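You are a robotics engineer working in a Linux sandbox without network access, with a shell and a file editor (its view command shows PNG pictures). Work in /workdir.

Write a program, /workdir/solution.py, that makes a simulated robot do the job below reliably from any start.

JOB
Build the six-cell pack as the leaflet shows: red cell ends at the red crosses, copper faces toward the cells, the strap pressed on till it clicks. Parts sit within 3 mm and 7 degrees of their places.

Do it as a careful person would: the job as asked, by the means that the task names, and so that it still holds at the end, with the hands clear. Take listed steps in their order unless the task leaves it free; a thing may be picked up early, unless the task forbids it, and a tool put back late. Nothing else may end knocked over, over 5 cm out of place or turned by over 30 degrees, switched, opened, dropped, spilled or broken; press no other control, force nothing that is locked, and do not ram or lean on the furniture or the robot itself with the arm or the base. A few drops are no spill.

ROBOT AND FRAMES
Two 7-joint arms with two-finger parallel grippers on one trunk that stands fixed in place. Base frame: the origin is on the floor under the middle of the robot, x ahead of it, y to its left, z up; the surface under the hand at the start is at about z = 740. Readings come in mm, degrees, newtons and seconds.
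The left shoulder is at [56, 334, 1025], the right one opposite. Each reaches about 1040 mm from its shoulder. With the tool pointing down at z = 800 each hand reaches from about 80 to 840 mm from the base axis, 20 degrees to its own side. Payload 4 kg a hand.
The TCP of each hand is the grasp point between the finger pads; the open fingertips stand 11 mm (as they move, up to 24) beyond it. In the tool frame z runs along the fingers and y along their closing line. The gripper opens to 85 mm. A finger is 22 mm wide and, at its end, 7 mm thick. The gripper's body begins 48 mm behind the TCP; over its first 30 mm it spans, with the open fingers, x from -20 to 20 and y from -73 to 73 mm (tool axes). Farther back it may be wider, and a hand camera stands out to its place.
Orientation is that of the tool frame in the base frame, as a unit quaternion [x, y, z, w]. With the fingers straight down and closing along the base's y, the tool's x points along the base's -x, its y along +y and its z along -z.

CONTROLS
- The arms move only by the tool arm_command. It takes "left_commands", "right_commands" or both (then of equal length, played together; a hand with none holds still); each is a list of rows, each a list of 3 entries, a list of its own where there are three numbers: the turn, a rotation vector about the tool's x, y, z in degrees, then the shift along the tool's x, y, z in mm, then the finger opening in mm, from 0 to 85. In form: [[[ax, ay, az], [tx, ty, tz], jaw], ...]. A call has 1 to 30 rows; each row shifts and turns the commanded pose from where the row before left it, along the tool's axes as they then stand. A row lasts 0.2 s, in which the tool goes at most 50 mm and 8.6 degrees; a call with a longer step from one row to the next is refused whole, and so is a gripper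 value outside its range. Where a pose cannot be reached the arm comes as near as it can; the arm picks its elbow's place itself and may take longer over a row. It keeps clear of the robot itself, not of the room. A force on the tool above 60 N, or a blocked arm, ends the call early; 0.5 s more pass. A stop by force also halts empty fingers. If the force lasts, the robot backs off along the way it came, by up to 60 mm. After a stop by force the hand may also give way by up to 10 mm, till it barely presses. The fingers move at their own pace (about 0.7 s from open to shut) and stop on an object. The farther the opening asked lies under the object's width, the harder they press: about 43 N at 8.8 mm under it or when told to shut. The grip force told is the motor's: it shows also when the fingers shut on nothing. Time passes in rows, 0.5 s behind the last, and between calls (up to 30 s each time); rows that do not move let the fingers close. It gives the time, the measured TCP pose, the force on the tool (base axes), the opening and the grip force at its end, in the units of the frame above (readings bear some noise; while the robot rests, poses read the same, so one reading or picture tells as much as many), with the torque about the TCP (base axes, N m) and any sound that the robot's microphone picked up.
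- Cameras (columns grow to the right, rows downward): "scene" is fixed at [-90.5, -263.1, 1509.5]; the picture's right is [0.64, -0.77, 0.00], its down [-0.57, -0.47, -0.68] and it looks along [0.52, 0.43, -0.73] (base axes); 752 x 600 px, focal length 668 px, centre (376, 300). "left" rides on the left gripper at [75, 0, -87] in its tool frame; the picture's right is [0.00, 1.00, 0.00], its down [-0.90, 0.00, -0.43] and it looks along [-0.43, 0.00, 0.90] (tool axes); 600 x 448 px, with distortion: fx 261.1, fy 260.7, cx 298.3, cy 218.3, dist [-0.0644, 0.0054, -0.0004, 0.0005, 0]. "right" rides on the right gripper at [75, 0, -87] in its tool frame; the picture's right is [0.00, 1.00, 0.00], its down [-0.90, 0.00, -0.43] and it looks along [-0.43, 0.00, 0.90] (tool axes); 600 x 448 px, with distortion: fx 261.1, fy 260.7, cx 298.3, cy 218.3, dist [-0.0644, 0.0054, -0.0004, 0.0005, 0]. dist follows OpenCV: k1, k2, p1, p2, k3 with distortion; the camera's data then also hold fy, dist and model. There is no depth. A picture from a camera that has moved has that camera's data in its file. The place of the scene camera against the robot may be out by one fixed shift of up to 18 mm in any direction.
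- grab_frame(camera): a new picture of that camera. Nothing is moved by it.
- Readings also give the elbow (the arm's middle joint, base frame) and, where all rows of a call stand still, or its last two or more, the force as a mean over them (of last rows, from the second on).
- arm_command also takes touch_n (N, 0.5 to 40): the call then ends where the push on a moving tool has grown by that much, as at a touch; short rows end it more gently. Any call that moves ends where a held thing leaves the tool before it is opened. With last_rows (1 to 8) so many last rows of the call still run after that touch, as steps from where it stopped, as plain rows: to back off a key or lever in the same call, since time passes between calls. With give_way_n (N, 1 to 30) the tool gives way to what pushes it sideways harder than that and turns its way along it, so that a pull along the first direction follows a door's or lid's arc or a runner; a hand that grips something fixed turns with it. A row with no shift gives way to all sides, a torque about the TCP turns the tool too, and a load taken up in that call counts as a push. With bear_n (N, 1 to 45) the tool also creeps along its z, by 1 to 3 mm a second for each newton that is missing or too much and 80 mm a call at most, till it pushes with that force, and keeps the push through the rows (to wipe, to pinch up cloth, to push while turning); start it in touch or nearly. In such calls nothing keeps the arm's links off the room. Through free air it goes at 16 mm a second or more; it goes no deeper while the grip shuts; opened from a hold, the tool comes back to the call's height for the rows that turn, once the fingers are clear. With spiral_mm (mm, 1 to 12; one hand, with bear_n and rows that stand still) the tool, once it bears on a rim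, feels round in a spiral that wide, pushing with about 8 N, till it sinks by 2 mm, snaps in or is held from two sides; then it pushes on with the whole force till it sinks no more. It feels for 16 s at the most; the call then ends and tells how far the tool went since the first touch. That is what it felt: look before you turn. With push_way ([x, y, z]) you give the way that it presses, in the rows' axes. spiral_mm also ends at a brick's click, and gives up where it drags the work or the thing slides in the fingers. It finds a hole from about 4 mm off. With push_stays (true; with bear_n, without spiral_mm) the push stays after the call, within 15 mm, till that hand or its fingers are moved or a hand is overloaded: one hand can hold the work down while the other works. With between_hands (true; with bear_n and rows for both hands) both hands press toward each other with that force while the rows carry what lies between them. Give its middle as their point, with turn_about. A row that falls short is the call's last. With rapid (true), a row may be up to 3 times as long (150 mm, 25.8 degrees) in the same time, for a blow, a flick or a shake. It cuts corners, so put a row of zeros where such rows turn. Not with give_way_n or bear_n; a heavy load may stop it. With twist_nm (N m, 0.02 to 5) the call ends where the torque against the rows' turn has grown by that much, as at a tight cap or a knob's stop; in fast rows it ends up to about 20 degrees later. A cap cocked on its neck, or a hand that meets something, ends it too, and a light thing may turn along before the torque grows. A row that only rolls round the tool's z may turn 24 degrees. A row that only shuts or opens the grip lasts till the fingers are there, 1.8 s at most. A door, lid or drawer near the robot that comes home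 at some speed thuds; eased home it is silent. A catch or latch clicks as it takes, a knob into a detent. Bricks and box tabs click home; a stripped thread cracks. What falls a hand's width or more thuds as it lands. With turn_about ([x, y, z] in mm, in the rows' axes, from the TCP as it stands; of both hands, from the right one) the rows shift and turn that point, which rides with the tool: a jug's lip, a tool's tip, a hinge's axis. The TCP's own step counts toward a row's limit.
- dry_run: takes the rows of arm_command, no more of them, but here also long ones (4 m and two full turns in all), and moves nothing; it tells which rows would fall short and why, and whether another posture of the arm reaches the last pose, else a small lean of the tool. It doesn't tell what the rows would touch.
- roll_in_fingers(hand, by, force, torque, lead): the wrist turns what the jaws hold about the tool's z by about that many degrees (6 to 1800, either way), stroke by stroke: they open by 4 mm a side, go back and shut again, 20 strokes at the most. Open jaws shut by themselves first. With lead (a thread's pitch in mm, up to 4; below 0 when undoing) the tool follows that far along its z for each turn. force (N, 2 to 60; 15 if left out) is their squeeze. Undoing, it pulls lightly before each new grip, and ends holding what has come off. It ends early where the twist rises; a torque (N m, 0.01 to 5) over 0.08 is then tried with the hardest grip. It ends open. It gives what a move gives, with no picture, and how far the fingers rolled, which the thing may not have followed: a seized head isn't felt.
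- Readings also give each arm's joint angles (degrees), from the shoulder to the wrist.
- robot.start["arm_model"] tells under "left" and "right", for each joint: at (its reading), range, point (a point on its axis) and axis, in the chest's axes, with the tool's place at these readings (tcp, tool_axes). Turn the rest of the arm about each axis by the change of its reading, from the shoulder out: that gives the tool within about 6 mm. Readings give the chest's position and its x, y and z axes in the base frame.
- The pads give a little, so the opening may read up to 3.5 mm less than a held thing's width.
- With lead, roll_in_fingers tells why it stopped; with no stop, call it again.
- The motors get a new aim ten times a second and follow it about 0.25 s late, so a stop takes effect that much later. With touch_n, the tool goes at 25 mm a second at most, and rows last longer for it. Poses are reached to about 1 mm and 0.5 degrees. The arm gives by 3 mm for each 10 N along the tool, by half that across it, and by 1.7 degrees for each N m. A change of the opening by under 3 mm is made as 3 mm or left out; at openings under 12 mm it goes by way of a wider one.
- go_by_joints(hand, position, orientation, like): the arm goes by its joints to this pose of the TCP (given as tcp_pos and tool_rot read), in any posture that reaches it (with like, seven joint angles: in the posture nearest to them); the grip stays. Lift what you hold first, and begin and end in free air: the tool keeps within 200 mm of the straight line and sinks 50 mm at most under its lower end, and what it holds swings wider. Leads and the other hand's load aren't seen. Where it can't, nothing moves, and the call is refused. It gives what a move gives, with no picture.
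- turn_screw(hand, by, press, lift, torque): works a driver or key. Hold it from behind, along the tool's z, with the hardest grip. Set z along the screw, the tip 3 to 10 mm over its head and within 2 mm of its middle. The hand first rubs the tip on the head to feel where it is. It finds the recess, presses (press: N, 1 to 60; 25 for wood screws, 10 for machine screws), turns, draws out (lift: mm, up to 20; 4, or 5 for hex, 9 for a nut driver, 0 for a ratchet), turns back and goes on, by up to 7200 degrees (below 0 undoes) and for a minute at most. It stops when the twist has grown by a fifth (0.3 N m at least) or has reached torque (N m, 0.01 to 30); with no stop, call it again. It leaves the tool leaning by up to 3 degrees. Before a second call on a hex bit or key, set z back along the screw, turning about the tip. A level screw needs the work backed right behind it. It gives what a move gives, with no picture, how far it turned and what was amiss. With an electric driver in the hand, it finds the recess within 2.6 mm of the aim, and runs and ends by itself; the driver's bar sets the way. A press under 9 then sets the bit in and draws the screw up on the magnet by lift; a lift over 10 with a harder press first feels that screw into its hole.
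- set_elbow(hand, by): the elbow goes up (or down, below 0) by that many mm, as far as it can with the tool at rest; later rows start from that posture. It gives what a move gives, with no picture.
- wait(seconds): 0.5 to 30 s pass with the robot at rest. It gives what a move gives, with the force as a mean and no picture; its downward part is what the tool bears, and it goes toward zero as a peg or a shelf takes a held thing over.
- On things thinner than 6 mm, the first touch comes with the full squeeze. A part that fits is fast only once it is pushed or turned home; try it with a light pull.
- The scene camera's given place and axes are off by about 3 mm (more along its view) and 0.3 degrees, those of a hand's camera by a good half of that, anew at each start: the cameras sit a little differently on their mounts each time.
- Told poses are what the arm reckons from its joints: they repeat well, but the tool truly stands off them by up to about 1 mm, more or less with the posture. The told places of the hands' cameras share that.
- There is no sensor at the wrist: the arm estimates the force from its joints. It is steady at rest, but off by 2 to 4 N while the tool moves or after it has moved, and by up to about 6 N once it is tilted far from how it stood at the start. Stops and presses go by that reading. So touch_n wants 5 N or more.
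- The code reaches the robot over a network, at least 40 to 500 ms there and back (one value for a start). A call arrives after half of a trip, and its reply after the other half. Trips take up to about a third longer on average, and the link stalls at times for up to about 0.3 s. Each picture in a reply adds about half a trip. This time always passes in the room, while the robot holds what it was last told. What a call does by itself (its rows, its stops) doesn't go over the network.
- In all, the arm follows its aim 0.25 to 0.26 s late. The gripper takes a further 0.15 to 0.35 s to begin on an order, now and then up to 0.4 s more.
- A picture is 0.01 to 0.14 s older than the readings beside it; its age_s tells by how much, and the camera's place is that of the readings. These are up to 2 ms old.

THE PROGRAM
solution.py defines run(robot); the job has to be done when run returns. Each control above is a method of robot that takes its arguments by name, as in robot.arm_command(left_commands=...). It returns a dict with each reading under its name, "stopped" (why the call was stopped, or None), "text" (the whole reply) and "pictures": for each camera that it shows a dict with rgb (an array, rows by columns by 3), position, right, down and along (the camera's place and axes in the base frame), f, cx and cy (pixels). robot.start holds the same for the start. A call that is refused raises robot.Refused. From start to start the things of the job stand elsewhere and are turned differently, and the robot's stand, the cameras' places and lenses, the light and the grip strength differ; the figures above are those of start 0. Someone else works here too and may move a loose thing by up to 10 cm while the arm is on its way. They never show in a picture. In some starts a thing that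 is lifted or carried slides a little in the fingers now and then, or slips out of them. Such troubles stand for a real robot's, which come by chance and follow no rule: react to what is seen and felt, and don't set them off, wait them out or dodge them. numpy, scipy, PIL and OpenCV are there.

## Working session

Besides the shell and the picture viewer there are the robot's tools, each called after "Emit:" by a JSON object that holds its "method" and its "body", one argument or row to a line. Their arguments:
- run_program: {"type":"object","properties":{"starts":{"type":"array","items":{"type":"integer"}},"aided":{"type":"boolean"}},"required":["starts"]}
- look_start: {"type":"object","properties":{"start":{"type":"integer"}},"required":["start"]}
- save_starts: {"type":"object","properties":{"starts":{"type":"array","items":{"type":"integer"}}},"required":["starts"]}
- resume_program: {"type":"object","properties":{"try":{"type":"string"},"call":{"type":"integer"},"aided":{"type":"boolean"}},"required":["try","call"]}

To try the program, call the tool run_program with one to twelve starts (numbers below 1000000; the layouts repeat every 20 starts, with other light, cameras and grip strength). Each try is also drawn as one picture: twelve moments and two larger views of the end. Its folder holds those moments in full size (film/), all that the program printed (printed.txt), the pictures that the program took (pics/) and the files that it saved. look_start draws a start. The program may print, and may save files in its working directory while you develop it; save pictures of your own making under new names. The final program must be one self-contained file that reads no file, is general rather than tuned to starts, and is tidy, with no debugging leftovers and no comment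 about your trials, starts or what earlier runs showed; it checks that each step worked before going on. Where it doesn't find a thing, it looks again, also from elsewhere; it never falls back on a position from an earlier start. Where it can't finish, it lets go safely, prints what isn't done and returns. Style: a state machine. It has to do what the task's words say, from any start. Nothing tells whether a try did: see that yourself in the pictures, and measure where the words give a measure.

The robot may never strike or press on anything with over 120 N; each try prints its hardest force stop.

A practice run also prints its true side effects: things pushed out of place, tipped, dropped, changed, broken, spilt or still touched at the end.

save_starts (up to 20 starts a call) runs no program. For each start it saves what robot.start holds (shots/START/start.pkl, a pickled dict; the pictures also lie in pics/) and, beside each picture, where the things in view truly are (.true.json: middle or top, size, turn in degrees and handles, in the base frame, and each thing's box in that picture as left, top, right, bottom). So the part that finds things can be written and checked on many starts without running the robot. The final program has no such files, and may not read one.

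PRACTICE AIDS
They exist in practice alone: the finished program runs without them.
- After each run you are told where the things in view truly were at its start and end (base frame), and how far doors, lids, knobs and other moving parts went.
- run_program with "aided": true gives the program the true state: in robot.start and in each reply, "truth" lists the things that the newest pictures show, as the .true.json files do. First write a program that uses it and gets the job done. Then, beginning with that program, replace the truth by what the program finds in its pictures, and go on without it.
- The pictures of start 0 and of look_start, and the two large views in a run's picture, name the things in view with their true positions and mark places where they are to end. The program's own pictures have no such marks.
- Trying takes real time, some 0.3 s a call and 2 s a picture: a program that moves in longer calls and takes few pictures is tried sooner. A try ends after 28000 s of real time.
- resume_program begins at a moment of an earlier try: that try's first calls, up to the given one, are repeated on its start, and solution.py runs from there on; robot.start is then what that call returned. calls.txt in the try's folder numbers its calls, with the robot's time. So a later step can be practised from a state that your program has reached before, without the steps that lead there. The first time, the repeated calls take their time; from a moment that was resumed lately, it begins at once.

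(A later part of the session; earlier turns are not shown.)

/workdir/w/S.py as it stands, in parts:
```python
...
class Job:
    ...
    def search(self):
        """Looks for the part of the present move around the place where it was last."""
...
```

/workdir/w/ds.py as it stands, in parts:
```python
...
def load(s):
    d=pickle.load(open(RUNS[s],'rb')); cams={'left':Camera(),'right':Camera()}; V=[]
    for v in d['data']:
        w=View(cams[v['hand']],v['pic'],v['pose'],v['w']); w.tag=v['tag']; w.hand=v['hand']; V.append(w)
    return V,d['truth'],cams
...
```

```bash
cd /workdir; cat src/f_room.py src/g_arm.py src/h_plan.py
```

```text
# ---------------------------------------------------------------- what stands on the bench

class Bench:
    """Maps of the table: the leaflets, the boards, and how high the other kits' things may be."""

    AREA, CELL = (100.0, 940.0, -720.0, 720.0), 3.0
    LEVELS = np.r_[2.0:62.0:4.0, 62.0:134.0:6.0]
    LEAFLET_WIDTH = 420.0
    LEAFLET = ((-2.0, 0.0), (125.0, 270.0), (195.0, 0.0))      # its section: depth behind the foot, height

    def __init__(self, views):
        self.corner = np.array(self.AREA[::2])
        self.size = tuple(int((high - low) / self.CELL) for low, high in (self.AREA[:2], self.AREA[2:]))
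        self.places = self.corner + self.CELL * np.moveaxis(np.indices(self.size), 0, -1)
        self.free = np.zeros((len(self.LEVELS),) + self.size, bool)
        self.brown, self.wood = np.zeros((2,) + self.size, np.float32)
        self.leaflets = self.find_leaflets(views)
        self.slopes = np.zeros(self.size, np.float32)
        for foot, length in self.leaflets:
            depth, along, _ = np.moveaxis(carry(inverse(foot), np.dstack([self.places, self.slopes])), -1, 0)
            height = np.interp(depth, *zip(*self.LEAFLET)) * (along > -self.CELL) * (along < length + self.CELL)
            self.slopes = np.maximum(self.slopes, height.astype(np.float32))

    def lay(self, view, image, height=0.0):
        return view.onto_plane(image, TABLE_Z + height, self.corner, self.CELL, self.size)

    def cells(self, points):
        index = np.round((points[..., :2] - self.corner) / self.CELL).astype(int)
        return tuple(np.moveaxis(np.clip(index, 0, np.array(self.size) - 1), -1, 0))

    def find_leaflets(self, views):
        """Each leaflet's foot: a frame at its right end with y along it, and its length."""
        seen = sum(self.lay(view, view.clear) for view in views) + 0.1
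        paper, wood = (sum(self.lay(view, view.clear * view.mask(name)) for view in views) / seen
                       for name in ("paper", "wood"))
        bare = np.minimum(wood, 1.0 - paper)

        def ahead(image, depth):
            rows = int(depth / self.CELL) // 2
            return ndimage.uniform_filter1d(image, 2 * rows + 1, axis=0, origin=-rows)

        sheet = ((paper > 0.6) & (ahead(paper, 12.0) > 0.6) & (ahead(paper, 130.0) > 0.4)
                 & (ahead(bare, 130.0) < 0.17) & (self.places[..., 0] > 400.0))
        columns = np.flatnonzero(sheet.any(axis=0))
        points = self.places[sheet.argmax(axis=0)[columns], columns] - (self.CELL, 0.0)
        leaflets = []
        while len(points) > 30:
            runs = []
            for a, b in zip(points[::3], points[20::3]):
                slope = np.clip((b[0] - a[0]) / (b[1] - a[1]), -0.5, 0.5)
                on_line = points[np.abs(points[:, 0] - a[0] - slope * (points[:, 1] - a[1])) < 4.0]
                runs += np.split(on_line, np.flatnonzero(np.diff(on_line[:, 1]) > 36.0) + 1)
            run = max(runs, key=len)
            if len(run) < 25:
                break
            slope, offset = np.polyfit(run[:, 1], run[:, 0], 1)
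            ends = [run[0, 1], run[-1, 1]]
            for end, step in ((0, -self.CELL), (1, self.CELL)):
                while ends[1] - ends[0] < self.LEAFLET_WIDTH and bare[self.cells(
                        np.array([offset + slope * ends[end] + 20.0, ends[end]]))] < 0.3:
                    ends[end] += step
            foot = shift(offset + slope * ends[0], ends[0], TABLE_Z) @ turn(z=-math.degrees(math.atan(slope)))
            leaflets.append((foot, (ends[1] - ends[0]) * math.hypot(1.0, slope)))
            points = points[(points[:, 1] < ends[0] - 12.0) | (points[:, 1] > ends[1] + 12.0)]
        return leaflets

    def learn(self, view, known):
        """Space holds no strange thing where the view sees wood or a known thing through it."""
        covered = coverage(view, known)
        for foot, length in self.leaflets:
            sheet = Solid([(depth, y, height) for depth, height in self.LEAFLET for y in (-4.0, length + 4.0)])
            covered |= view.silhouette([sheet], foot)
        covered = cv2.dilate(covered, DISC) > 0
        bright = view.tints[0]
        wood = (view.mask("wood") > 0.5) | (view.rgb[..., 1] > 240) & (view.tints[2] > 0.06)
        even = wood & (bright > 0.7 * cv2.morphologyEx(bright, cv2.MORPH_CLOSE, np.ones((11, 11), np.uint8)))
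        low, high = (cv2.erode(255 * ((mask | covered) * view.clear).astype(np.uint8), np.ones((size, size), np.uint8))
                     for mask, size in ((wood, 3), (even, 5)))
        for free, height in zip(self.free, self.LEVELS):
            if TABLE_Z + height < view.eye[2] - 50.0:
                free |= self.lay(view, low if height < 16.0 else high, height) > 250
        bare = cv2.erode(view.clear * (wood & ~covered), np.ones((5, 5), np.uint8))
        self.wood += self.lay(view, bare, BOARD_HEIGHT)
        self.brown += self.lay(view, bare * view.mask("brown"), BOARD_HEIGHT)

    def boards(self):
        brown = cv2.GaussianBlur(self.brown, (0, 0), 1.3) > 0.45 * cv2.GaussianBlur(self.wood, (0, 0), 1.3) + 0.02
        return cv2.morphologyEx(brown.astype(np.uint8), cv2.MORPH_OPEN, np.ones((5, 5), np.uint8)) > 0

    def off_table(self):
        labels, _ = ndimage.label(~self.free[0])
        return np.isin(labels, labels[0][labels[0] > 0])

    def heights(self):
        """The height of the leaflets and of strange things: of what is not free and stands on the table."""
        heights = self.slopes
        on_table = ~ndimage.binary_dilation(self.off_table(), iterations=6)
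        standing = on_table
        for free, height in zip(self.free, self.LEVELS):
            standing = ~free & (on_table if height < 24.0 else ndimage.binary_dilation(standing))
            heights = np.maximum(heights, (height + 3.0) * standing)
        return heights.astype(np.float32)


class Terrain:
    """Tells how much room there is between some points and what stands on the bench."""

    MARGINS = (0.0, 3.0, 6.0, 12.0, 21.0)

    def __init__(self, bench, parts):
        self.bench = bench
        self.ground = BOARD_HEIGHT * bench.boards()
        self.things = bench.heights()
        for part in parts:
            for solid in part.shape.solids:
                corners = carry(part.pose, solid.corners)
                footprint = np.zeros(bench.size, np.uint8)
                fill_hull(footprint, ((corners[:, :2] - bench.corner) / bench.CELL)[:, ::-1])
                self.things = np.maximum(self.things, footprint * np.float32(corners[:, 2].max() - TABLE_Z))
        layers = []
        for margin in self.MARGINS:
            disc = cv2.getStructuringElement(cv2.MORPH_ELLIPSE, (2 * round(margin / bench.CELL) + 1,) * 2)
            layers.append(TABLE_Z + cv2.dilate(np.where(self.things > 0, self.things + 0.7 * margin, -50.0), disc))
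        self.layers = np.dstack(layers)

    def room(self, points):
        """The widest margin that the points keep; below 0, how deep they stick in something."""
        depths = (self.layers[self.bench.cells(points)] - points[:, 2:]).max(axis=0)
        return -depths[0] if depths[0] > 0 else self.MARGINS[np.sum(depths <= 0) - 1]

    def above_ground(self, points):
        return (points[:, 2] - TABLE_Z - self.ground[self.bench.cells(points)]).min()

    def free_spots(self, radius):
        """Some places on the near part of the table with so much bare wood around them."""
        bare = (self.things == 0) & (self.ground == 0) & ~self.bench.off_table()
        x, y = np.moveaxis(self.bench.places, -1, 0)
        space = ndimage.distance_transform_edt(bare) * self.bench.CELL * (x > 250) * (x < 520) * (np.abs(y) < 330)
        merit = np.where(space > min(radius, space.max() - 3.0), np.minimum(space, radius + 45.0) + 0.03 * x, 0.0)
        spots = []
        while merit.any() and len(spots) < 5:
            spots.append(self.bench.places[np.unravel_index(merit.argmax(), merit.shape)])
            merit[np.linalg.norm(self.bench.places - spots[-1], axis=-1) < 90.0] = 0.0
        return spots


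# ---------------------------------------------------------------- arms

class Trouble(Exception):
    """A step did not work; the state machine looks again and goes on from what it sees."""


class Arm:
    """One arm: where it can go with its elbow up, and straight moves of its tool."""

    ROW_MM, ROW_DEGREES, ROWS_PER_CALL = 40.0, 7.5, 30
    ROLL_LIMIT, TOUCH = 170.0, 7.0

    def __init__(self, robot, readings, name):
        self.robot, self.readings, self.name = robot, readings, name
        model = robot.start["arm_model"][name]
        joints = np.array(model["point"], float)
        self.shoulder = robot.start["chest position"] + joints[1] @ np.array(robot.start["chest axes"])
        self.upper = np.linalg.norm(joints[3] - joints[1])
        self.fore = np.linalg.norm(joints[5] - joints[3])
        self.hand = np.linalg.norm(model["tcp"] - joints[5])
        self.mirror = np.sign(model["axis"][0][2])
        self.side = np.sign(self.shoulder[1])
        self.jaw, self.held_width = OPEN, None
        self.camera = Camera()
        self.aim, self.heard = self.pose, ""

    def reading(self, name):
        return self.readings[f"{self.name}_{name}"]

    @property
    def pose(self):
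        pose = shift(*self.reading("tcp_pos"))
        pose[:3, :3] = Rotation.from_quat(self.reading("tool_rot")).as_matrix()
        return pose

    @property
    def width(self):
        return self.reading("gripper_width")

    def posture(self, pose):
        """(elbow place, wrist roll) for a tool pose, or None where it is not well in reach."""
        axis = pose[:3, 2]
        wrist = pose[:3, 3] - self.hand * axis
        span = wrist - self.shoulder
        reach, level = np.linalg.norm(span), math.hypot(span[0], span[1])
        if not 262.0 < reach < self.upper + self.fore - 14.0 or level < 190.0 or span[0] < 60.0:
            return None
        rise = math.atan2(span[2], level) + math.acos(
            (self.upper ** 2 + reach ** 2 - self.fore ** 2) / (2 * self.upper * reach))
        outward = np.array([span[0] / level, span[1] / level, 0.0])
        elbow = self.shoulder + self.upper * (math.cos(rise) * outward + [0, 0, math.sin(rise)])
        forearm = unit(wrist - elbow)
        hinge = unit(np.cross(forearm, axis))
        swivel = angle_between(hinge, [-outward[1], outward[0], 0.0])
        if not 22.0 < angle_between(forearm, axis) < 110.0 or swivel > 115.0:
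            return None
        return elbow, math.degrees(math.atan2(-hinge @ pose[:3, 0], -hinge @ pose[:3, 1]))

    def reaches(self, pose):
        posture = self.posture(pose)
        return posture is not None and abs(posture[1]) < self.ROLL_LIMIT

    def strain(self, pose):
        """A cost for coming near the ends of the arm's range."""
        if not self.reaches(pose):
            return math.inf
        reach = np.linalg.norm(pose[:3, 3] - self.hand * pose[:3, 2] - self.shoulder)
        return (12.0 * ramp(abs(self.posture(pose)[1]), 150.0, self.ROLL_LIMIT) + 12.0 * ramp(reach, 600.0, 720.0)
                + 12.0 * ramp(reach, 320.0, 260.0))

    def hub(self, pose):
        """A pose in the same direction, with the fingers down, at a height and distance that come easy."""
        outward = pose[:2, 3] - self.shoulder[:2]
        place = self.shoulder[:2] + unit(outward) * np.clip(np.linalg.norm(outward), 350.0, 470.0)
        return fingers_down(*place, max(pose[2, 3], 930.0), heading(pose[:3, 1]) - 90.0)

    def routes(self, goal):
        """Ways to the goal that the arm can follow, the lowest first: up, across and down, as legs of poses."""
        start = self.aim
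        for by_hub, floor in itertools.product((False, True), TABLE_Z + np.array([0, 70, 95, 125, 165, 210, 260])):
            first, last = (at_height(pose, max(pose[2, 3], floor)) for pose in (start, goal))
            stops = [start, first] + ([self.hub(first), self.hub(last)] if by_hub else []) + [last, goal]
            for turns in (0, 1, -1):
                legs = [self.line(a, b, turns * (index == len(stops) // 2 - 1))
                        for index, (a, b) in enumerate(zip(stops, stops[1:]))]
                if self.can_follow(start, sum(legs, []), self.roll):
                    yield legs
                    break

    def line(self, start, goal, turns=0, step=ROW_MM):
        """Poses on the straight way to goal, with so many more whole turns about the vertical."""
        change = goal[:3, :3] @ start[:3, :3].T
        yaw = math.degrees(math.atan2(change[1, 0] - change[0, 1], change[0, 0] + change[1, 1])) + 360 * turns
        lean = rotation_vector(inverse(start) @ turn(z=-yaw) @ goal)
        way = goal[:3, 3] - start[:3, 3]
        count = max(1, math.ceil(np.linalg.norm(way) / step),
                    math.ceil((abs(yaw) + np.linalg.norm(lean)) / self.ROW_DEGREES))
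        poses = []
        for share in np.arange(1, count + 1) / count:
            pose = turn(z=share * yaw) @ start @ turn(*(share * lean))
            pose[:3, 3] = start[:3, 3] + share * way
            poses.append(pose)
        return poses

    def can_follow(self, start, poses, roll=None):
        """Whether the arm stays in reach and its wrist ends unwound; roll is the wrist's at start."""
        first = self.posture(start)
        if roll is None:
            if first is None:
                return False
            roll = first[1]
        limit = max(self.ROLL_LIMIT + 4.0, abs(roll + wrap(first[1] - roll)) + 6.0 if first else 0.0)
        for pose in poses:
            posture = self.posture(pose)
            if posture is None:
                return False
            roll += wrap(posture[1] - roll)
            if abs(roll) > limit:
                return False
        return abs(roll) < self.ROLL_LIMIT + 4.0

    @property
    def roll(self):
        return -self.mirror * self.reading("joint angles")[6]

    def note(self, reply):
        """Takes in a reply's readings; gives the reason of a stop, if any.

        Rows start from the commanded pose, around which the measured one scatters: small
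        differences correct the aim only in part.
        """
        self.readings.update(reply)
        self.heard += "".join(line for line in reply["text"].splitlines() if line.startswith("heard"))
        errors = np.r_[self.pose[:3, 3] - self.aim[:3, 3], rotation_vector(self.pose @ inverse(self.aim))]
        errors *= np.where(np.abs(errors) > (1.0 if reply["stopped"] else 2.5), 1.0, 0.2)
        self.aim = shift(*(self.aim[:3, 3] + errors[:3])) @ turn(*rotation_vector(turn(*errors[3:]) @ self.aim))
        if self.held_width and self.width < self.held_width - 4.0:
            raise Trouble("the part left the fingers")
        return reply["stopped"]

    def wait(self, seconds=0.5):
        self.note(self.robot.wait(seconds=seconds))

    def follow(self, poses, rest=0, **options):
        """Runs through the poses, then stands for some rows; gives the reason of a stop, if any."""
        poses = poses + (poses[-1:] or [self.aim]) * rest
        for first in range(0, len(poses), self.ROWS_PER_CALL):
            batch = poses[first:first + self.ROWS_PER_CALL]
            steps = [inverse(a) @ b for a, b in zip([self.aim] + batch, batch)]
            rows = [[rotation_vector(step).round(4).tolist(), step[:3, 3].round(4).tolist(), self.jaw] for step in steps]
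            reply = self.robot.arm_command(**{f"{self.name}_commands": rows}, **options)
            self.aim = batch[-1]
            if self.note(reply):
                return reply["stopped"]
        return None

    def move(self, goal, step=ROW_MM, rest=1, **options):
        return self.follow(self.line(self.aim, goal, step=step), rest, **options)

    def rise(self, height, step=10.0):
        return self.move(shift(z=height) @ self.aim, step)

    def feel_to(self, goal, step=2.0):
        """Moves slowly until a touch; gives how far above the goal the tool ended."""
        if self.move(goal, step, rest=0, touch_n=self.TOUCH):
            self.wait()
        return self.pose[2, 3] - goal[2, 3]

    def set_jaw(self, width):
        self.jaw, self.held_width = float(width), None
        self.follow([], rest=1)

    def raise_elbow(self):
        posture = self.posture(self.pose)
        if posture is not None and np.linalg.norm(posture[0] - self.reading("elbow")) > 130.0:
            lack = posture[0][2] - self.reading("elbow")[2]
            try:
                self.note(self.robot.set_elbow(hand=self.name, by=float(max(lack, 20.0))))
            except self.robot.Refused:
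                pass

    def look(self):
        """A picture from the hand's camera, with the arm at rest."""
        self.wait()
        picture = self.robot.grab_frame(camera=self.name)["pictures"][self.name]
        return View(self.camera, picture, self.pose, self.width)


# ---------------------------------------------------------------- grips and plans

@dataclass(eq=False)
class Grip:
    tool: np.ndarray        # the tool's pose in the part's frame
    width: float
    seats: bool             # whether the part can go into its seat when held like this

    @property
    def opening(self):
        return self.width + 15.0


def grip_pair(across, approach, tips, width, seats=False):
    """The two grips, half a turn apart, that close along across with the fingertips at tips."""
    pair = []
    for sign in (1, -1):
        tool = shift(*(np.array(tips, float) - fingertip(width) * np.array(approach)))
        tool[:3, :3] = np.array([np.cross(sign * np.array(across), approach), sign * np.array(across), approach]).T
        pair.append(Grip(tool, width, seats))
    return pair


@lru_cache(maxsize=None)
def grips(shape):
    x, y, z = np.eye(3)
    if shape is CELL:
        return grip_pair(x, -z, (0, 0, -4.5), 2 * CELL_HALF, True) + grip_pair(y, -z, (0, 0, -6), 2 * CELL_RADIUS)
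    if shape is STRAP:
        tips = (0, 0, STRAP_THICK + 1.5)
        return grip_pair(x, -z, tips, 2 * RIB_HALF, True) + grip_pair(y, -z, tips, 8.0)
    length, tab = (np.ptp(solid.corners[:, 0]) for solid in shape.hull)
    height, low, tips = shape.corners[:, 2].max(), 1.2 - HALF_THICK, (0, 0, BODY_HEIGHT + 2.0)
    found = grip_pair(x, -z, tips, tab, True) + grip_pair(y, -z, tips, 2 * HALF_THICK)
    for face in (1, -1):
        # Slanted grips on the body's ends clear the table both while the part lies and once it stands.
        for sine, cosine in ((math.sin(angle), math.cos(angle)) for angle in np.radians([35.0, 55.0, 90.0])):
            tips = (0, face * (low + 11.0 * cosine), 2.0 + 11.0 * sine)
            found += grip_pair(x, (0, -face * sine, -cosine), tips, length)
        found += grip_pair(z, -face * y, (0, face * low, height / 2), height)
        found += grip_pair(x, -face * y, (0, face * low, BODY_HEIGHT + 13.0), tab)
    return found


@dataclass
class Move:
    """Take a part and bring it to its seat or, where there is none, to a pose on the table."""
    cost: float
    arm: Arm
    grip: Grip
    target: np.ndarray
    seat: Part = None
    part: Part = None
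    tool: np.ndarray = None
    sweeps: int = 0
    given_up: bool = False


def in_cradle(part, pack):
    return np.all(np.abs(carry(inverse(pack.pose), part.centre)[:2]) < (40.0, 100.0))


class Planner:
    """Chooses the arm and the grip for one part, and a stop on the table where one grip won't do."""

    ROOM_COSTS = ((-6.0, 400.0), (-0.01, 150.0), (0.0, 70.0), (3.0, 30.0), (6.0, 10.0), (12.0, 3.0), (21.0, 0.0))
    REGRIP, CHANGE_OF_ARM = 45.0, 8.0

    def __init__(self, job, part):
        self.part, self.arms, self.active, self.failed = part, job.arms, job.active, job.failed_holds
        others = [other for other in job.loose if other is not part]
        self.terrain, self.around_pack = Terrain(job.bench, others + job.built), Terrain(job.bench, others)
        self.picks = self.holds(part.pose, in_cradle(part, job.pack))

    def holds(self, pose, inside=False):
        """For each arm and grip that can hold the part at this pose: a cost and the tool's pose."""
        found = {}
        for grip in grips(self.part.shape):
            tool = pose @ grip.tool
            if tool[2, 2] > -0.42:
                continue
            sunk = 0.8 - self.terrain.above_ground(carry(tool, pad_points(grip.width)))
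            tool = shift(z=max(sunk, 0.0)) @ tool
            strains = {arm: arm.strain(tool) + arm.strain(shift(z=55.0) @ tool) for arm in self.arms}
            if sunk > 4.0 or min(strains.values()) == math.inf:
                continue
            hand = carry(tool, hand_points(grip.opening))
            terrain = self.around_pack if inside and grip.seats else self.terrain
            room = min(terrain.room(hand), terrain.room(carry(tool, pad_points(grip.width))))
            if room < self.ROOM_COSTS[0][0] or terrain.above_ground(hand[len(pad_points(grip.opening)):]) < 6.0:
                continue
            cost = np.interp(room, *zip(*self.ROOM_COSTS)) + 8.0 * max(sunk, 0.0) + 20.0 * (1.0 + tool[2, 2])
            found.update({(arm, grip): (cost + strain, tool) for arm, strain in strains.items() if strain < math.inf})
        return found

    def stops(self):
        """Poses on free spots of the table, each with the holds that work there."""
        shape, pose = self.part.shape, self.part.pose
        attitudes = rests(shape)[:1]
        if shape in CONTACTS and abs(pose[2, 1]) > 0.7:
            attitudes.append(shift(z=HALF_THICK + 1.0) @ turn(x=math.copysign(90.0, pose[2, 1])))
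        for spot, yaw, attitude in itertools.product(self.terrain.free_spots(shape.radius + 18.0),
                                                     range(0, 360, 30), attitudes):
            rest = turn(z=yaw) @ attitude
            rest = shift(*(spot - carry(rest, shape.centre)[:2]), TABLE_Z) @ rest
            yield rest, self.holds(rest)

    def best(self, endings):
        moves = [replace(ending, part=self.part, tool=self.picks[hold][1],
                         cost=ending.cost + self.picks[hold][0] + self.CHANGE_OF_ARM * (ending.arm is not self.active)
                         + 60.0 * self.failed.count((self.part, *hold)))
                 for hold, ending in endings.items() if hold in self.picks]
        return min(moves, key=lambda move: move.cost, default=None)

    def seatings(self, seat, pack):
        endings = {}
        for half_turn in (0, 180) if seat.shape is STRAP else (0,):
            target = pack.pose @ seat.pose @ turn(z=half_turn)
            for (arm, grip), (cost, tool) in self.holds(target, inside=True).items():
                cost += 10.0 * (tool[0, 0] > 0.5)       # the camera sees the cradle best from the near side
                if grip.seats and ((arm, grip) not in endings or cost < endings[arm, grip].cost):
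                    endings[arm, grip] = Move(cost, arm, grip, target, seat)
        return endings

    def direct(self, seat, pack):
        return self.best(self.seatings(seat, pack))

    def by_stops(self, seat, pack):
        """The first move of the cheapest way to the seat, with up to two stops on the table."""
        endings, stops = self.seatings(seat, pack), list(self.stops())
        for rest, holds in stops * 2:
            onward = min((cost + endings[hold].cost for hold, (cost, _) in holds.items() if hold in endings),
                         default=math.inf)
            self.offer(endings, rest, holds, onward + self.REGRIP)
        return self.best(endings)

    def aside(self):
        """A move that just takes the part out of the way."""
        endings = {}
        for rest, holds in self.stops():
            if np.linalg.norm(carry(rest, self.part.shape.centre) - self.part.centre) > 60.0:
                self.offer(endings, rest, holds, 0.0)
        return self.best(endings)

    @staticmethod
    def offer(endings, rest, holds, onward):
        for hold, (cost, _) in holds.items():
            if cost + onward < (endings[hold].cost if hold in endings else math.inf):
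                endings[hold] = Move(cost + onward, *hold, rest)
```

```bash
cd /workdir; nproc; free -g | head -2; ls runs | tail -5; cat w/ins.py; python w/ins.py 013_start6 | cut -c1-220
```

```text
2
               total        used        free      shared  buff/cache   available
Mem:               3           0           3           0           0           3
010_start1
011_start1
012_start1
013_start0
013_start6
"""summary of insertions of runs"""
import sys,re
for run in sys.argv[1:]:
    L=[re.sub(r' +',' ',l).replace('[ ','[') for l in open('/workdir/runs/%s/log.txt'%run)]
    print('==',run); cur=''; st=''
    for l in L:
        t=l[l.index(']')+2:].strip() if l.startswith('[') else l.strip()
        if t.startswith('STATE'):
            st=t[6:]
            if st not in('choose','examine','grasp','aim','insert','release','verify','press'): cur+=' <%s>'%st
        elif t.startswith('move'):
            print(cur); m=re.match(r'move (\w+).*tilt (\d+) (\w)\w+ grip (\d+) cost (\S+) (seat \d+|STOP)',t); cur='%s %s t%s %s g%s c%s %s'%(l[1:l.index(']')].split('.')[0],m[1][:4],m[2],m[3],m[4],m[5],m[6].replace('seat ','s'))
        elif t.startswith('settle') and st=='examine': cur+=' ex%s'%re.search(r'(\d\.\d\d) sense',t)[1]
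        elif t.startswith('held'):
            m=re.search(r'first (\S+) (\d+) best (\S+) of (\d+).*dtool (\[.*?\]) (\[.*?\])',t); cur+=' | held %s/%s%s %s'%(m[1],m[2],'' if m[4]=='1' else '>'+m[3]+m[6],m[5])
        elif t.startswith('fit cradle') and st in('aim','verify'):
            m=re.search(r'1 (\S+) (\d+) at .* d (\[.*?\])',t); cur+=' C%s%s'%(m[1],m[3] if st=='verify' else '')
        elif t.startswith('feel') and st=='insert': cur+=' gap%.1f'%(float(re.search(r'\[(.*?)\]',t)[1].split()[2])-3)
        elif t.startswith('sits') and st=='verify':
            m=re.match(r'sits \d+ (\w+) (\S+) (\d+) fill (\S+) sense (\S+)',t); cur+=' sits %s/%s f%s%s'%(m[2],m[3],m[4],'' if m[1]=='True' else ' NO')
        elif t.startswith('TROUBLE'): cur+=' !!'+t[8:70]
        elif 'heard' in t: cur+=' '+re.search(r'heard[^\']*',t)[0]
    print(cur)
== 013_start6
 <survey> <find_cradle> <locate> <calibrate> <locate>
169 cell t1 l g0 c12 s0 ex0.89 | held 1.00/40 [-1.7 0. -0. ] C0.99 gap5.4 gap2.2 C0.95[1.3 -2.8 -0.5] sits 0.62/24 f1.00
236 cell t2 l g0 c7 s1 ex0.89 | held 0.88/35 [1.8 0. 0. ] C0.94 gap3.7 gap3.5 gap3.3 C0.94[0.8 -2.4 -0.3] sits 0.92/33 f1.00
292 cell t2 l g0 c9 s2 ex0.89 | held 0.81/22 [1.6 -0.1 0. ] C0.94 gap3.8 gap3.5 C0.94[-1.5 2. -0.2] sits 0.75/12 f1.00
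338 cell t1 l g0 c16 s3 ex0.88 | held 0.80/32 [1.1 -0. 0. ] C0.95 gap4.8 gap1.6 C0.94[-0.7 -0.8 -0.3] sits 0.89/32 f1.00
385 cell t1 l g0 c21 s4 ex0.86 | held 0.95/21 [-1.8 -0. -0. ] C0.93 gap2.4 C0.89[-0.4 0.2 -0. ] sits 0.88/14 f1.00
422 cell t1 l g0 c24 s5 ex0.92 | held 0.97/39 [0.9 0. 0. ] C0.99 gap1.8 C0.93[-1.1 0.7 -0.1] sits 0.86/31 f1.00
459 link t1 l g0 c17 s6 ex0.99 | held 0.91/51 [1. 1.1 0. ] C0.92 gap8.1 gap0.0 C0.89[1.9 -1. 0. ] sits 0.96/46 f1.00
510 link t0 l g1 c18 s7 ex0.99 | held 0.95/53 [0.4 -0.7 -0. ] C0.91 gap9.8 gap0.6 C0.51[-0.8 -0.5 0.4] sits 0.76/29 f1.00
556 link t1 r g0 c22 s8 ex0.96 | held 0.93/52 [0.1 -0.1 0. ] C0.84 gap8.7 gap0.1 C0.92[1.3 -0.4 0.2] sits 1.00/38 f0.98
614 link t1 r g1 c18 s9 ex0.98 | held 0.85/23 [-0.6 0.2 -0. ] C0.95 gap-0.7 C0.78[-0. -0.1 -0.2] sits 0.88/42 f0.99
649 link t99 l g16 c87 STOP ex0.93 <set_down> | held 0.98/49 [-1.2 -0.9 -0. ]
710 link t0 l g1 c6 s10 ex0.99 | held 0.81/21 [0.9 1.1 0. ] C0.94 gap-0.2 C0.71[-0.1 -0.1 -0.6] sits 0.79/31 f0.96
754 blac t94 r g20 c123 STOP ex0.76 <set_down> | held 0.72/26 [-0. -0.8 0. ]
804 blac t90 l g15 c68 STOP ex0.39 <search>
845 blac t98 l g16 c77 STOP ex0.93 <set_down> | held 0.96/25 [-0.9 1.6 -0. ]
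896 blac t0 r g1 c11 s11 ex1.00 | held 0.88/23 [-0. -0.1 0. ] C0.88 gap3.6 gap3.8 gap3.6 | held 0.82/23 [0.7 0.1 0. ] C0.93 gap10.2 gap0.4 C0.71[1.6 -0.1 -0.4] sits 0.00/0 f9.00 NO <search>
998 red t1 r g1 c22 s12 ex1.00 | held 0.58/15>0.65[0. 0. -0.] [0.7 -0.3 0. ] C0.70 gap3.0 gap3.1 gap3.0 | held 0.62/16>0.62[0. 0.1 -0. ] [-0.3 -0.1 -0. ] C0.73 gap2.4 C0.74[0.3 -0.3 -0. ] sits 0.69/29 f0.99 <inspect>
1095 stra t0 r g0 c15 s13 ex1.00 | held 0.97/144 [1.4 -0.2 0. ] C0.94 gap2.6 heard: snap C0.68[1.9 1.8 -0.3] sits 0.93/157 f1.00 <finish>
```

```bash
cd /workdir; grep -n -A12 "STATE aim" runs/013_start6/log.txt | sed -n 1,40p | cut -c1-200; python - <<'E'
import pickle
d=pickle.load(open('/workdir/runs/013_start6/v030.pkl','rb'))
print(d['state'],d['truth'][:3])
E
```

```text
68:[ 205.7] STATE aim
69-[ 213.3]   view 28 left [612. 105. 808.] yaw 90 q7 66
70-[ 213.3]     truth cradle 612 40 759 y-90 t0; n cell 613 105 794 y90 t12;
71-[ 213.3]     held cell True first 1.00 40 best 1.00 of 1 at [611.9 107.5 790.9] dtool [-1.7  0.  -0. ] [ 0.  -0.1 -0.4]
72-[ 213.3]     fit cradle 1 0.99 206 at [609.4  40.9 757.3] d [-2.   1.6 -1.7] [ 0. -0. -0.]
73-[ 214.6] STATE insert
74-[ 214.6]     stopped: touch [] w 43.2 F [-1.1, 1.7, 1.7]
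75-[ 220.1]     feel off [ 1.  -0.5  8.4] Fz 2 w 43.2
76-[ 226.6]     stopped: touch [] w 43.2 F [-0.2, 1.6, 0.3]
77-[ 229.5]     feel off [ 0.7 -1.1  5.2] Fz 0 w 43.2
78-[ 229.5] STATE release
79-[ 234.7] STATE verify
80-[ 236.9]   view 29 left [611. 105. 834.] yaw 89 q7 66
--
94:[ 257.6] STATE aim
95-[ 260.1]   view 32 left [611.  79. 805.] yaw -91 q7 -92
96-[ 260.1]     truth cradle 613 37 759 y-91 t0; n cell 612 77 788 y-91 t10;
97-[ 260.1]     held cell True first 0.88 35 best 0.88 of 1 at [611.2  80.1 787.9] dtool [1.8 0.  0. ] [-0.   0.   0.1]
98-[ 260.1]     fit cradle 1 0.94 197 at [610.9  38.9 757.1] d [0.2 0.8 0.3] [-0.   0.   0.1]
99-[ 261.4] STATE insert
100-[ 261.4]     stopped: touch [] w 42.9 F [0.4, 1.1, 1.8]
101-[ 266.9]     feel off [ 0.1 -0.4  6.7] Fz 1 w 42.9
102-[ 273.4]     stopped: touch [] w 42.9 F [-1.3, 1.6, 2.6]
103-[ 276.1]     feel off [ 1.7 -1.2  6.5] Fz 2 w 42.9
104-[ 282.6]     stopped: touch [] w 42.9 F [0.3, 1.7, 1.9]
105-[ 285.1]     feel off [ 3.1 -1.7  6.3] Fz 2 w 42.9
106-[ 285.1] STATE release
--
122:[ 308.5] STATE aim
123-[ 315.4]   view 36 left [611.  50. 807.] yaw 89 q7 59
124-[ 315.4]     truth cradle 614 35 759 y-91 t0; n cell 612 50 787 y90 t11;
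125-[ 315.4]     held cell True first 0.81 22 best 0.81 of 1 at [611.4  48.3 788.8] dtool [ 1.6 -0.1  0. ] [-0.   0.1  0. ]
126-[ 315.4]     fit cradle 1 0.94 252 at [611.9  36.4 756.7] d [ 0.2 -0.2 -0. ] [0.1 0.  0.1]
127-[ 316.7] STATE insert
128-[ 316.7]     stopped: touch [] w 43.2 F [-0.1, -0.2, 2.2]
129-[ 322.1]     feel off [0.5 0.1 6.8] Fz 2 w 43.2
130-[ 330.0]     feel off [ 0.  -0.9  6.5] Fz 12 w 42.9
131-[ 330.0] STATE release
132-[ 336.4] STATE verify
133-[ 338.7]   view 37 left [613.  51. 831.] yaw 89 q7 59
examine [{'name': 'green cell', 'centre': [611.0, 104.0, 758.0], 'size': [23.0, 43.0, 23.0], 'yaw': 91.0, 'tilt': 13, 'foot_top_z': [743.0, 774.0]}, {'name': 'green cell', 'centre': [528.0, 105.0, 759.0], 'size': [23.0, 43.0, 23.0], 'yaw': -91.0, 'tilt': 10, 'foot_top_z': [746.0, 773.0]}, {'name': 'green cell', 'centre': [528.0, 59.0, 759.0], 'size': [23.0, 43.0, 23.0], 'yaw': -91.0, 'tilt': 10, 'foot_top_z': [746.0, 773.0]}]
```

```bash
cd /workdir; python - <<'E'
import pickle,glob,numpy as np
for run in ['013_start6','013_start0','010_start1']:
    fs=sorted(glob.glob('/workdir/runs/%s/v*.pkl'%run))
    print(run,len(fs))
    for f in fs[-7::6]:
        d=pickle.load(open(f,'rb'))
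        print(f[-8:],d['state'],[(t['name'][-6:],[int(v) for v in t['centre']],int(t['yaw']),t.get('tilt')) for t in d['truth'] if any(k in t['name'] for k in ('cradle','green cell','link','terminal','strap'))])
E
grep -h "cam \[" -A1 runs/013_start6/log.txt runs/013_start0/log.txt runs/010_start1/log.txt | cut -c1-200
```

```text
013_start6 104
v098.pkl inspect [('n cell', [618, 100, 756], 91, 11), ('n cell', [620, -34, 756], -90, 11), ('n cell', [618, 73, 756], -89, 11), ('n cell', [618, 46, 756], 91, 11), ('n cell', [619, -7, 756], 91, 11), ('n cell', [619, 19, 756], -89, 11), ('l link', [646, 33, 763], 91, 0), ('l link', [646, 87, 763], 91, 0), ('l link', [590, 60, 763], -89, 0), ('l link', [592, 6, 763], -89, 0), ('l link', [647, -20, 763], 91, 0), ('rminal', [590, 100, 764], -89, 0), ('rminal', [592, -34, 764], -90, 0), (' strap', [460, 31, 749], -96, 0), ('cradle', [618, 33, 759], -89, 0)]
v104.pkl verify [('n cell', [621, 101, 756], 91, 11), ('n cell', [622, -32, 756], -90, 11), ('n cell', [620, 74, 756], -89, 11), ('n cell', [620, 48, 756], 91, 11), ('n cell', [622, -5, 756], 91, 11), ('n cell', [621, 21, 756], -89, 11), ('l link', [649, 35, 763], 91, 0), ('l link', [648, 89, 763], 91, 0), ('l link', [593, 61, 763], -89, 0), ('l link', [594, 7, 763], -89, 0), ('l link', [649, -18, 763], 91, 0), ('rminal', [592, 101, 764], -89, 0), ('rminal', [594, -33, 764], -90, 0), (' strap', [621, 34, 778], 91, 0), ('cradle', [621, 34, 759], -89, 0)]
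013_start0 107
v101.pkl inspect [('n cell', [522, 54, 756], 91, 11), ('n cell', [524, -79, 756], -89, 11), ('n cell', [522, 28, 756], -89, 11), ('n cell', [523, 2, 756], 91, 11), ('n cell', [523, -25, 756], -89, 11), ('n cell', [524, -52, 756], 90, 11), ('l link', [551, -11, 763], 91, 0), ('l link', [495, -39, 763], -89, 0), ('l link', [551, -65, 763], 90, 0), ('l link', [495, 15, 763], -89, 0), ('l link', [550, 42, 763], 91, 0), ('rminal', [494, 55, 764], -89, 0), ('rminal', [496, -80, 764], -89, 0), (' strap', [340, 0, 749], -81, 0), ('cradle', [523, -12, 759], -89, 0)]
v107.pkl verify [('n cell', [523, 53, 756], 91, 11), ('n cell', [525, -80, 756], -89, 11), ('n cell', [524, 27, 756], -89, 11), ('n cell', [524, 1, 756], 91, 11), ('n cell', [525, -26, 756], -89, 11), ('n cell', [525, -53, 756], 90, 11), ('l link', [552, -13, 763], 91, 0), ('l link', [497, -40, 763], -89, 0), ('l link', [553, -66, 763], 90, 0), ('l link', [496, 13, 763], -89, 0), ('l link', [551, 41, 763], 91, 0), ('rminal', [496, 54, 764], -89, 0), ('rminal', [498, -81, 764], -89, 0), (' strap', [524, -13, 778], 91, 0), ('cradle', [524, -13, 759], -89, 0)]
010_start1 95
v089.pkl insert [('n cell', [513, 30, 756], -90, 11), ('n cell', [512, 56, 756], 90, 11), ('n cell', [514, -77, 756], -89, 11), ('n cell', [513, -24, 756], -90, 11), ('n cell', [513, -51, 756], 91, 11), ('n cell', [513, 3, 756], 90, 11), ('l link', [485, -37, 763], -90, 0), ('l link', [541, -10, 763], 90, 0), ('l link', [540, 43, 763], 90, 0), ('l link', [541, -64, 763], 90, 0), ('l link', [485, 16, 763], -89, 0), ('rminal', [485, 56, 806], -91, 0), ('rminal', [486, -78, 764], -90, 0), (' strap', [325, -10, 749], -90, 0), ('cradle', [513, -11, 759], -90, 0)]
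v095.pkl verify [('n cell', [514, 28, 756], -90, 11), ('n cell', [514, 54, 756], 91, 11), ('n cell', [515, -79, 756], -89, 11), ('n cell', [515, -25, 756], -89, 11), ('n cell', [515, -52, 756], 91, 11), ('n cell', [514, 1, 756], 91, 11), ('l link', [487, -39, 763], -89, 0), ('l link', [542, -12, 763], 91, 0), ('l link', [541, 42, 763], 91, 0), ('l link', [542, -65, 763], 90, 0), ('l link', [486, 14, 763], -89, 0), ('rminal', [486, 54, 764], -89, 0), ('rminal', [487, -80, 764], -89, 0), (' strap', [514, -12, 778], 91, 0), ('cradle', [514, -12, 759], -89, 0)]
[ 169.2]   cam [array([-0.88, -0.28,  1.72, -0.05, -0.09, -0.05]), array([-0.92, -1.46,  0.32, -0.06,  0.  , -0.03])]
[ 169.2] STATE locate
--
[ 179.5]   cam [array([ 1.  ,  1.11,  2.13, -0.17,  0.01,  0.02]), array([ 1.13, -0.95, -2.14, -0.11,  0.1 ,  0.05])]
[ 179.5] STATE locate
--
[ 164.4]   cam [array([-1.7 , -1.71, -2.56,  0.1 ,  0.03,  0.06]), array([-1.14, -0.63, -0.55, -0.18,  0.02,  0.02])]
[ 164.4] STATE locate
```

```bash
cd /workdir; python - <<'E'
import pickle,glob,numpy as np
fs=sorted(glob.glob('/workdir/runs/013_start6/v*.pkl'))
for f in fs[27:56]:
    d=pickle.load(open(f,'rb'))
    print(f[-8:],d['state'],[([int(v) for v in t['centre']],t.get('tilt'),[int(v) for v in t['foot_top_z']]) for t in d['truth'] if any(k in t['name'] for k in ('green cell',)) and t['centre'][0]>590])
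E
```

```text
v028.pkl aim [([613, 105, 794], 12, [781, 808])]
v029.pkl verify [([611, 104, 758], 13, [743, 774])]
v030.pkl examine [([611, 104, 758], 13, [743, 774])]
v031.pkl examine [([611, 104, 758], 13, [743, 774])]
v032.pkl aim [([611, 104, 758], 13, [743, 774]), ([612, 77, 788], 10, [774, 801])]
v033.pkl verify [([613, 102, 758], 13, [743, 774]), ([615, 75, 756], 11, [743, 770])]
v034.pkl examine [([613, 102, 758], 13, [743, 774]), ([615, 75, 756], 11, [743, 770])]
v035.pkl examine [([613, 102, 758], 13, [743, 774]), ([615, 75, 756], 11, [743, 770])]
v036.pkl aim [([613, 102, 758], 13, [743, 774]), ([615, 75, 756], 11, [743, 770]), ([612, 50, 787], 11, [774, 801])]
v037.pkl verify [([612, 104, 758], 13, [743, 774]), ([614, 77, 756], 11, [743, 770]), ([613, 51, 756], 11, [743, 770])]
v038.pkl examine [([612, 104, 758], 13, [743, 774]), ([614, 77, 756], 11, [743, 770]), ([613, 51, 756], 11, [743, 770])]
v039.pkl examine [([612, 104, 758], 13, [743, 774]), ([614, 77, 756], 11, [743, 770]), ([613, 51, 756], 11, [743, 770])]
v040.pkl aim [([612, 104, 758], 13, [743, 774]), ([614, 77, 756], 11, [743, 770]), ([613, 51, 756], 11, [743, 770]), ([611, 23, 789], 10, [774, 804])]
v041.pkl verify [([613, 103, 756], 11, [743, 770]), ([613, 76, 756], 11, [743, 770]), ([613, 50, 756], 11, [743, 770]), ([612, 23, 756], 11, [743, 770])]
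v042.pkl examine [([613, 103, 756], 11, [743, 770]), ([613, 76, 756], 11, [743, 770]), ([613, 50, 756], 11, [743, 770]), ([612, 23, 756], 11, [743, 770])]
v043.pkl examine [([613, 103, 756], 11, [743, 770]), ([613, 76, 756], 11, [743, 770]), ([613, 50, 756], 11, [743, 770]), ([612, 23, 756], 11, [743, 770])]
v044.pkl aim [([613, 103, 756], 11, [743, 770]), ([613, 76, 756], 11, [743, 770]), ([613, 50, 756], 11, [743, 770]), ([610, -2, 789], 13, [775, 803]), ([612, 23, 756], 11, [743, 770])]
v045.pkl verify [([613, 104, 756], 11, [743, 770]), ([612, 76, 756], 11, [743, 770]), ([612, 50, 756], 11, [743, 770]), ([612, -3, 756], 11, [743, 770]), ([612, 23, 756], 11, [743, 770])]
v046.pkl examine [([613, 104, 756], 11, [743, 770]), ([612, 76, 756], 11, [743, 770]), ([612, 50, 756], 11, [743, 770]), ([612, -3, 756], 11, [743, 770]), ([612, 23, 756], 11, [743, 770])]
v047.pkl examine [([613, 104, 756], 11, [743, 770]), ([612, 76, 756], 11, [743, 770]), ([612, 50, 756], 11, [743, 770]), ([612, -3, 756], 11, [743, 770]), ([612, 23, 756], 11, [743, 770])]
v048.pkl aim [([613, 104, 756], 11, [743, 770]), ([609, -30, 789], 12, [775, 804]), ([612, 76, 756], 11, [743, 770]), ([612, 50, 756], 11, [743, 770]), ([612, -3, 756], 11, [743, 770]), ([612, 23, 756], 11, [743, 770])]
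v049.pkl verify [([612, 104, 756], 11, [743, 770]), ([610, -31, 756], 11, [743, 770]), ([612, 76, 756], 11, [743, 770]), ([611, 50, 756], 11, [743, 770]), ([611, -3, 756], 11, [743, 770]), ([611, 23, 756], 11, [743, 770])]
v050.pkl examine [([612, 104, 756], 11, [743, 770]), ([610, -31, 756], 11, [743, 770]), ([612, 76, 756], 11, [743, 770]), ([611, 50, 756], 11, [743, 770]), ([611, -3, 756], 11, [743, 770]), ([611, 23, 756], 11, [743, 770])]
v051.pkl examine [([612, 104, 756], 11, [743, 770]), ([610, -31, 756], 11, [743, 770]), ([612, 76, 756], 11, [743, 770]), ([611, 50, 756], 11, [743, 770]), ([611, -3, 756], 11, [743, 770]), ([611, 23, 756], 11, [743, 770])]
v052.pkl aim [([612, 104, 756], 11, [743, 770]), ([610, -31, 756], 11, [743, 770]), ([612, 76, 756], 11, [743, 770]), ([611, 50, 756], 11, [743, 770]), ([611, -3, 756], 11, [743, 770]), ([611, 23, 756], 11, [743, 770])]
v053.pkl verify [([614, 103, 756], 11, [743, 770]), ([612, -32, 756], 11, [743, 770]), ([614, 76, 756], 11, [743, 770]), ([613, 49, 756], 11, [743, 770]), ([612, -4, 756], 11, [743, 770]), ([612, 22, 756], 11, [743, 770])]
v054.pkl examine [([614, 103, 756], 11, [743, 770]), ([612, -32, 756], 11, [743, 770]), ([614, 76, 756], 11, [743, 770]), ([613, 49, 756], 11, [743, 770]), ([612, -4, 756], 11, [743, 770]), ([612, 22, 756], 11, [743, 770])]
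v055.pkl examine [([614, 103, 756], 11, [743, 770]), ([612, -32, 756], 11, [743, 770]), ([614, 76, 756], 11, [743, 770]), ([613, 49, 756], 11, [743, 770]), ([612, -4, 756], 11, [743, 770]), ([612, 22, 756], 11, [743, 770])]
v056.pkl aim [([614, 103, 756], 11, [743, 770]), ([612, -32, 756], 11, [743, 770]), ([614, 76, 756], 11, [743, 770]), ([613, 49, 756], 11, [743, 770]), ([612, -4, 756], 11, [743, 770]), ([612, 22, 756], 11, [743, 770])]
```

```bash
cd /workdir; cat > w/bias.py <<'E'
"""errors of the aim estimates against the truth"""
import sys,re,numpy as np
np.set_printoptions(suppress=True,precision=1,linewidth=170,formatter={'float':lambda v:'%5.1f'%v})
def vec(s): return np.array(s.split(),float)
rows=[]
for run in [a for a in sys.argv[1:] if a[0]!='-']:
    L=[re.sub(r' +',' ',l).replace('[ ','[') for l in open('/workdir/runs/%s/log.txt'%run)]
    for i,l in enumerate(L):
        if 'STATE aim' in l:
            blk=''.join(L[i+1:i+7])
            v=re.search(r'view (\d+) (\w+) \[(.*?)\] yaw (\S+)',blk); t=re.search(r'truth cradle (\S+) (\S+) (\S+) y\S+ t\d+; .*? (\d+) (-?\d+) (\d+) y',blk)
            h=re.search(r'held (\w+).*? at \[(.*?)\] dtool \[(.*?)\]',blk); c=re.search(r'fit cradle 1 (\S+) \d+ at \[(.*?)\]',blk)
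            if not(v and t and h and c): continue
            tc=np.array(t.groups()[:3],float); tp=np.array(t.groups()[3:],float)
            ec=vec(c[2])-tc; ep=vec(h[2])-tp; yaw=np.radians(float(v[4]))
            tx=np.array([-np.cos(yaw),-np.sin(yaw),0]); ty=np.array([-np.sin(yaw),np.cos(yaw),0])
            rel=ep-ec
            rows.append((h[1],rel@tx,rel@ty,rel[2],vec(h[3])[0]))
            if '-v' in sys.argv: print(run,'%3s'%v[1],v[2][0],'%-5s'%h[1][:5],'yaw %4s'%v[4],'cradle',ec,'part',ep,'rel tool',np.array([rel@tx,rel@ty,rel[2]]),'dtx',vec(h[3])[0])
for k in ('cell','link','black','red','strap'):
    a=np.array([r[1:] for r in rows if r[0]==k])
    if len(a): print(k,len(a),'mean',a.mean(0),'sd',a.std(0))
E
python w/bias.py 010_start1 013_start0 013_start6 -v
```

```text
013_start0  29 r cell  yaw -270 cradle [ -0.4  -0.6   0.3] part [ -0.3  -0.5  -0.5] rel tool [ -0.1  -0.1  -0.8] dtx 1.0
013_start0  33 r cell  yaw  -90 cradle [ -0.6  -0.2   0.6] part [  0.1  -0.5  -0.1] rel tool [ -0.3   0.7  -0.7] dtx 0.4
013_start0  37 r cell  yaw -270 cradle [ -0.8  -0.6   0.6] part [  0.3  -0.3   0.2] rel tool [ -0.3  -1.1  -0.4] dtx 0.8
013_start0  41 r cell  yaw  -90 cradle [ -0.9   0.0   0.4] part [ -0.3  -1.1  -0.8] rel tool [ -1.1   0.6  -1.2] dtx -0.3
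013_start0  45 r cell  yaw   90 cradle [ -0.7  -0.5   0.5] part [ -0.5  -1.0   0.8] rel tool [  0.5  -0.2   0.3] dtx 0.8
013_start0  49 r cell  yaw  -90 cradle [ -1.0   0.0   0.5] part [ -0.2  -1.3  -0.6] rel tool [ -1.3   0.8  -1.1] dtx -0.0
013_start0  53 r link  yaw   -0 cradle [ -0.9  -0.2   0.2] part [ -0.7  -0.9   1.5] rel tool [ -0.2  -0.7   1.3] dtx 1.1
013_start0  57 l link  yaw    0 cradle [ -0.6  -1.6  -1.0] part [ -1.4  -1.5   0.0] rel tool [  0.8   0.1   1.0] dtx -0.2
013_start0  61 r link  yaw   -0 cradle [ -0.1  -0.8   0.0] part [ -0.4  -0.6  -0.2] rel tool [  0.3   0.2  -0.2] dtx 0.5
013_start0  65 l link  yaw   -0 cradle [ -1.1  -1.3  -0.9] part [ -0.8  -0.3  -1.7] rel tool [ -0.3   1.0  -0.8] dtx 2.0
013_start0  86 r link  yaw   -0 cradle [ -0.3  -0.5   0.0] part [ -1.6  -0.8  -0.9] rel tool [  1.3  -0.3  -0.9] dtx 1.2
013_start0  87 r link  yaw   -1 cradle [ -1.1  -0.5  -0.1] part [ -0.8  -0.6  -0.7] rel tool [ -0.3  -0.1  -0.6] dtx -1.1
013_start0  91 r black yaw    1 cradle [ -0.8  -0.5   0.4] part [ -0.6  -0.1   0.1] rel tool [ -0.2   0.4  -0.3] dtx 0.3
013_start0  98 l red   yaw    1 cradle [ -1.3  -1.1  -0.6] part [ -1.4  -1.1  -0.8] rel tool [  0.1   0.0  -0.2] dtx 2.1
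013_start0 106 l strap yaw    1 cradle [ -1.3  -1.1  -1.5] part [ -1.6  -0.9  -0.2] rel tool [  0.3   0.2   1.3] dtx 2.8
013_start6  28 l cell  yaw   90 cradle [ -2.6   0.9  -1.7] part [ -1.1   2.5  -3.1] rel tool [ -1.6  -1.5  -1.4] dtx -1.7
013_start6  32 l cell  yaw  -91 cradle [ -2.1   1.9  -1.9] part [ -0.8   3.1  -0.1] rel tool [  1.2   1.3   1.8] dtx 1.8
013_start6  36 l cell  yaw   89 cradle [ -2.1   1.4  -2.3] part [ -0.6  -1.7   1.8] rel tool [  3.1  -1.6   4.1] dtx 1.6
013_start6  40 l cell  yaw  -91 cradle [ -2.5   2.0  -1.9] part [ -0.5   3.0  -1.3] rel tool [  1.0   2.0   0.6] dtx 1.1
013_start6  44 l cell  yaw   90 cradle [ -2.1   1.4  -2.0] part [ -0.4   1.2  -1.6] rel tool [  0.2  -1.7   0.4] dtx -1.8
013_start6  48 l cell  yaw  -91 cradle [ -2.2   1.4  -2.1] part [ -0.7   2.8  -0.2] rel tool [  1.4   1.5   1.9] dtx 0.9
013_start6  52 l link  yaw   -0 cradle [ -2.3   1.4  -1.8] part [ -2.7   1.3  -1.8] rel tool [  0.4  -0.1   0.0] dtx 1.0
013_start6  56 l link  yaw -181 cradle [ -2.6   1.2  -2.3] part [ -2.0   1.6  -2.1] rel tool [  0.6  -0.4   0.2] dtx 0.4
013_start6  60 r link  yaw   -1 cradle [  0.0  -0.4   0.2] part [ -0.8  -0.1  -0.2] rel tool [  0.8   0.3  -0.4] dtx 0.1
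013_start6  64 r link  yaw   -1 cradle [ -1.2  -1.1   0.6] part [ -0.5  -0.6  -0.6] rel tool [ -0.7   0.5  -1.2] dtx -0.6
013_start6  71 l link  yaw   -0 cradle [ -3.0   1.2  -1.4] part [ -2.8   1.5  -1.6] rel tool [ -0.2   0.3  -0.2] dtx 0.9
013_start6  86 r black yaw   -1 cradle [ -0.4  -1.0   0.0] part [ -0.9  -1.0   0.5] rel tool [  0.5  -0.0   0.5] dtx -0.0
013_start6  87 r black yaw   -0 cradle [ -0.9  -0.6   0.6] part [ -1.8  -0.6   1.1] rel tool [  0.9   0.0   0.5] dtx 0.7
013_start6  94 r red   yaw    1 cradle [ -0.6  -1.4   0.5] part [ -1.8  -0.7   0.9] rel tool [  1.2   0.7   0.4] dtx 0.7
013_start6  95 r red   yaw    1 cradle [ -0.8  -1.1   0.7] part [ -2.1  -0.5   0.7] rel tool [  1.3   0.6   0.0] dtx -0.3
013_start6 103 r strap yaw    1 cradle [  0.1  -1.1   0.8] part [ -1.0  -1.2   1.5] rel tool [  1.1  -0.1   0.7] dtx 1.4
cell 12 mean [  0.2   0.1   0.3   0.4] sd [  1.3   1.2   1.6   1.1]
link 11 mean [  0.2   0.1  -0.2   0.5] sd [  0.6   0.4   0.7   0.8]
black 3 mean [  0.4   0.1   0.2   0.3] sd [  0.5   0.2   0.4   0.3]
red 3 mean [  0.9   0.4   0.1   0.8] sd [  0.5   0.3   0.2   1.0]
strap 2 mean [  0.7   0.1   1.0   2.1] sd [  0.4   0.1   0.3   0.7]
```

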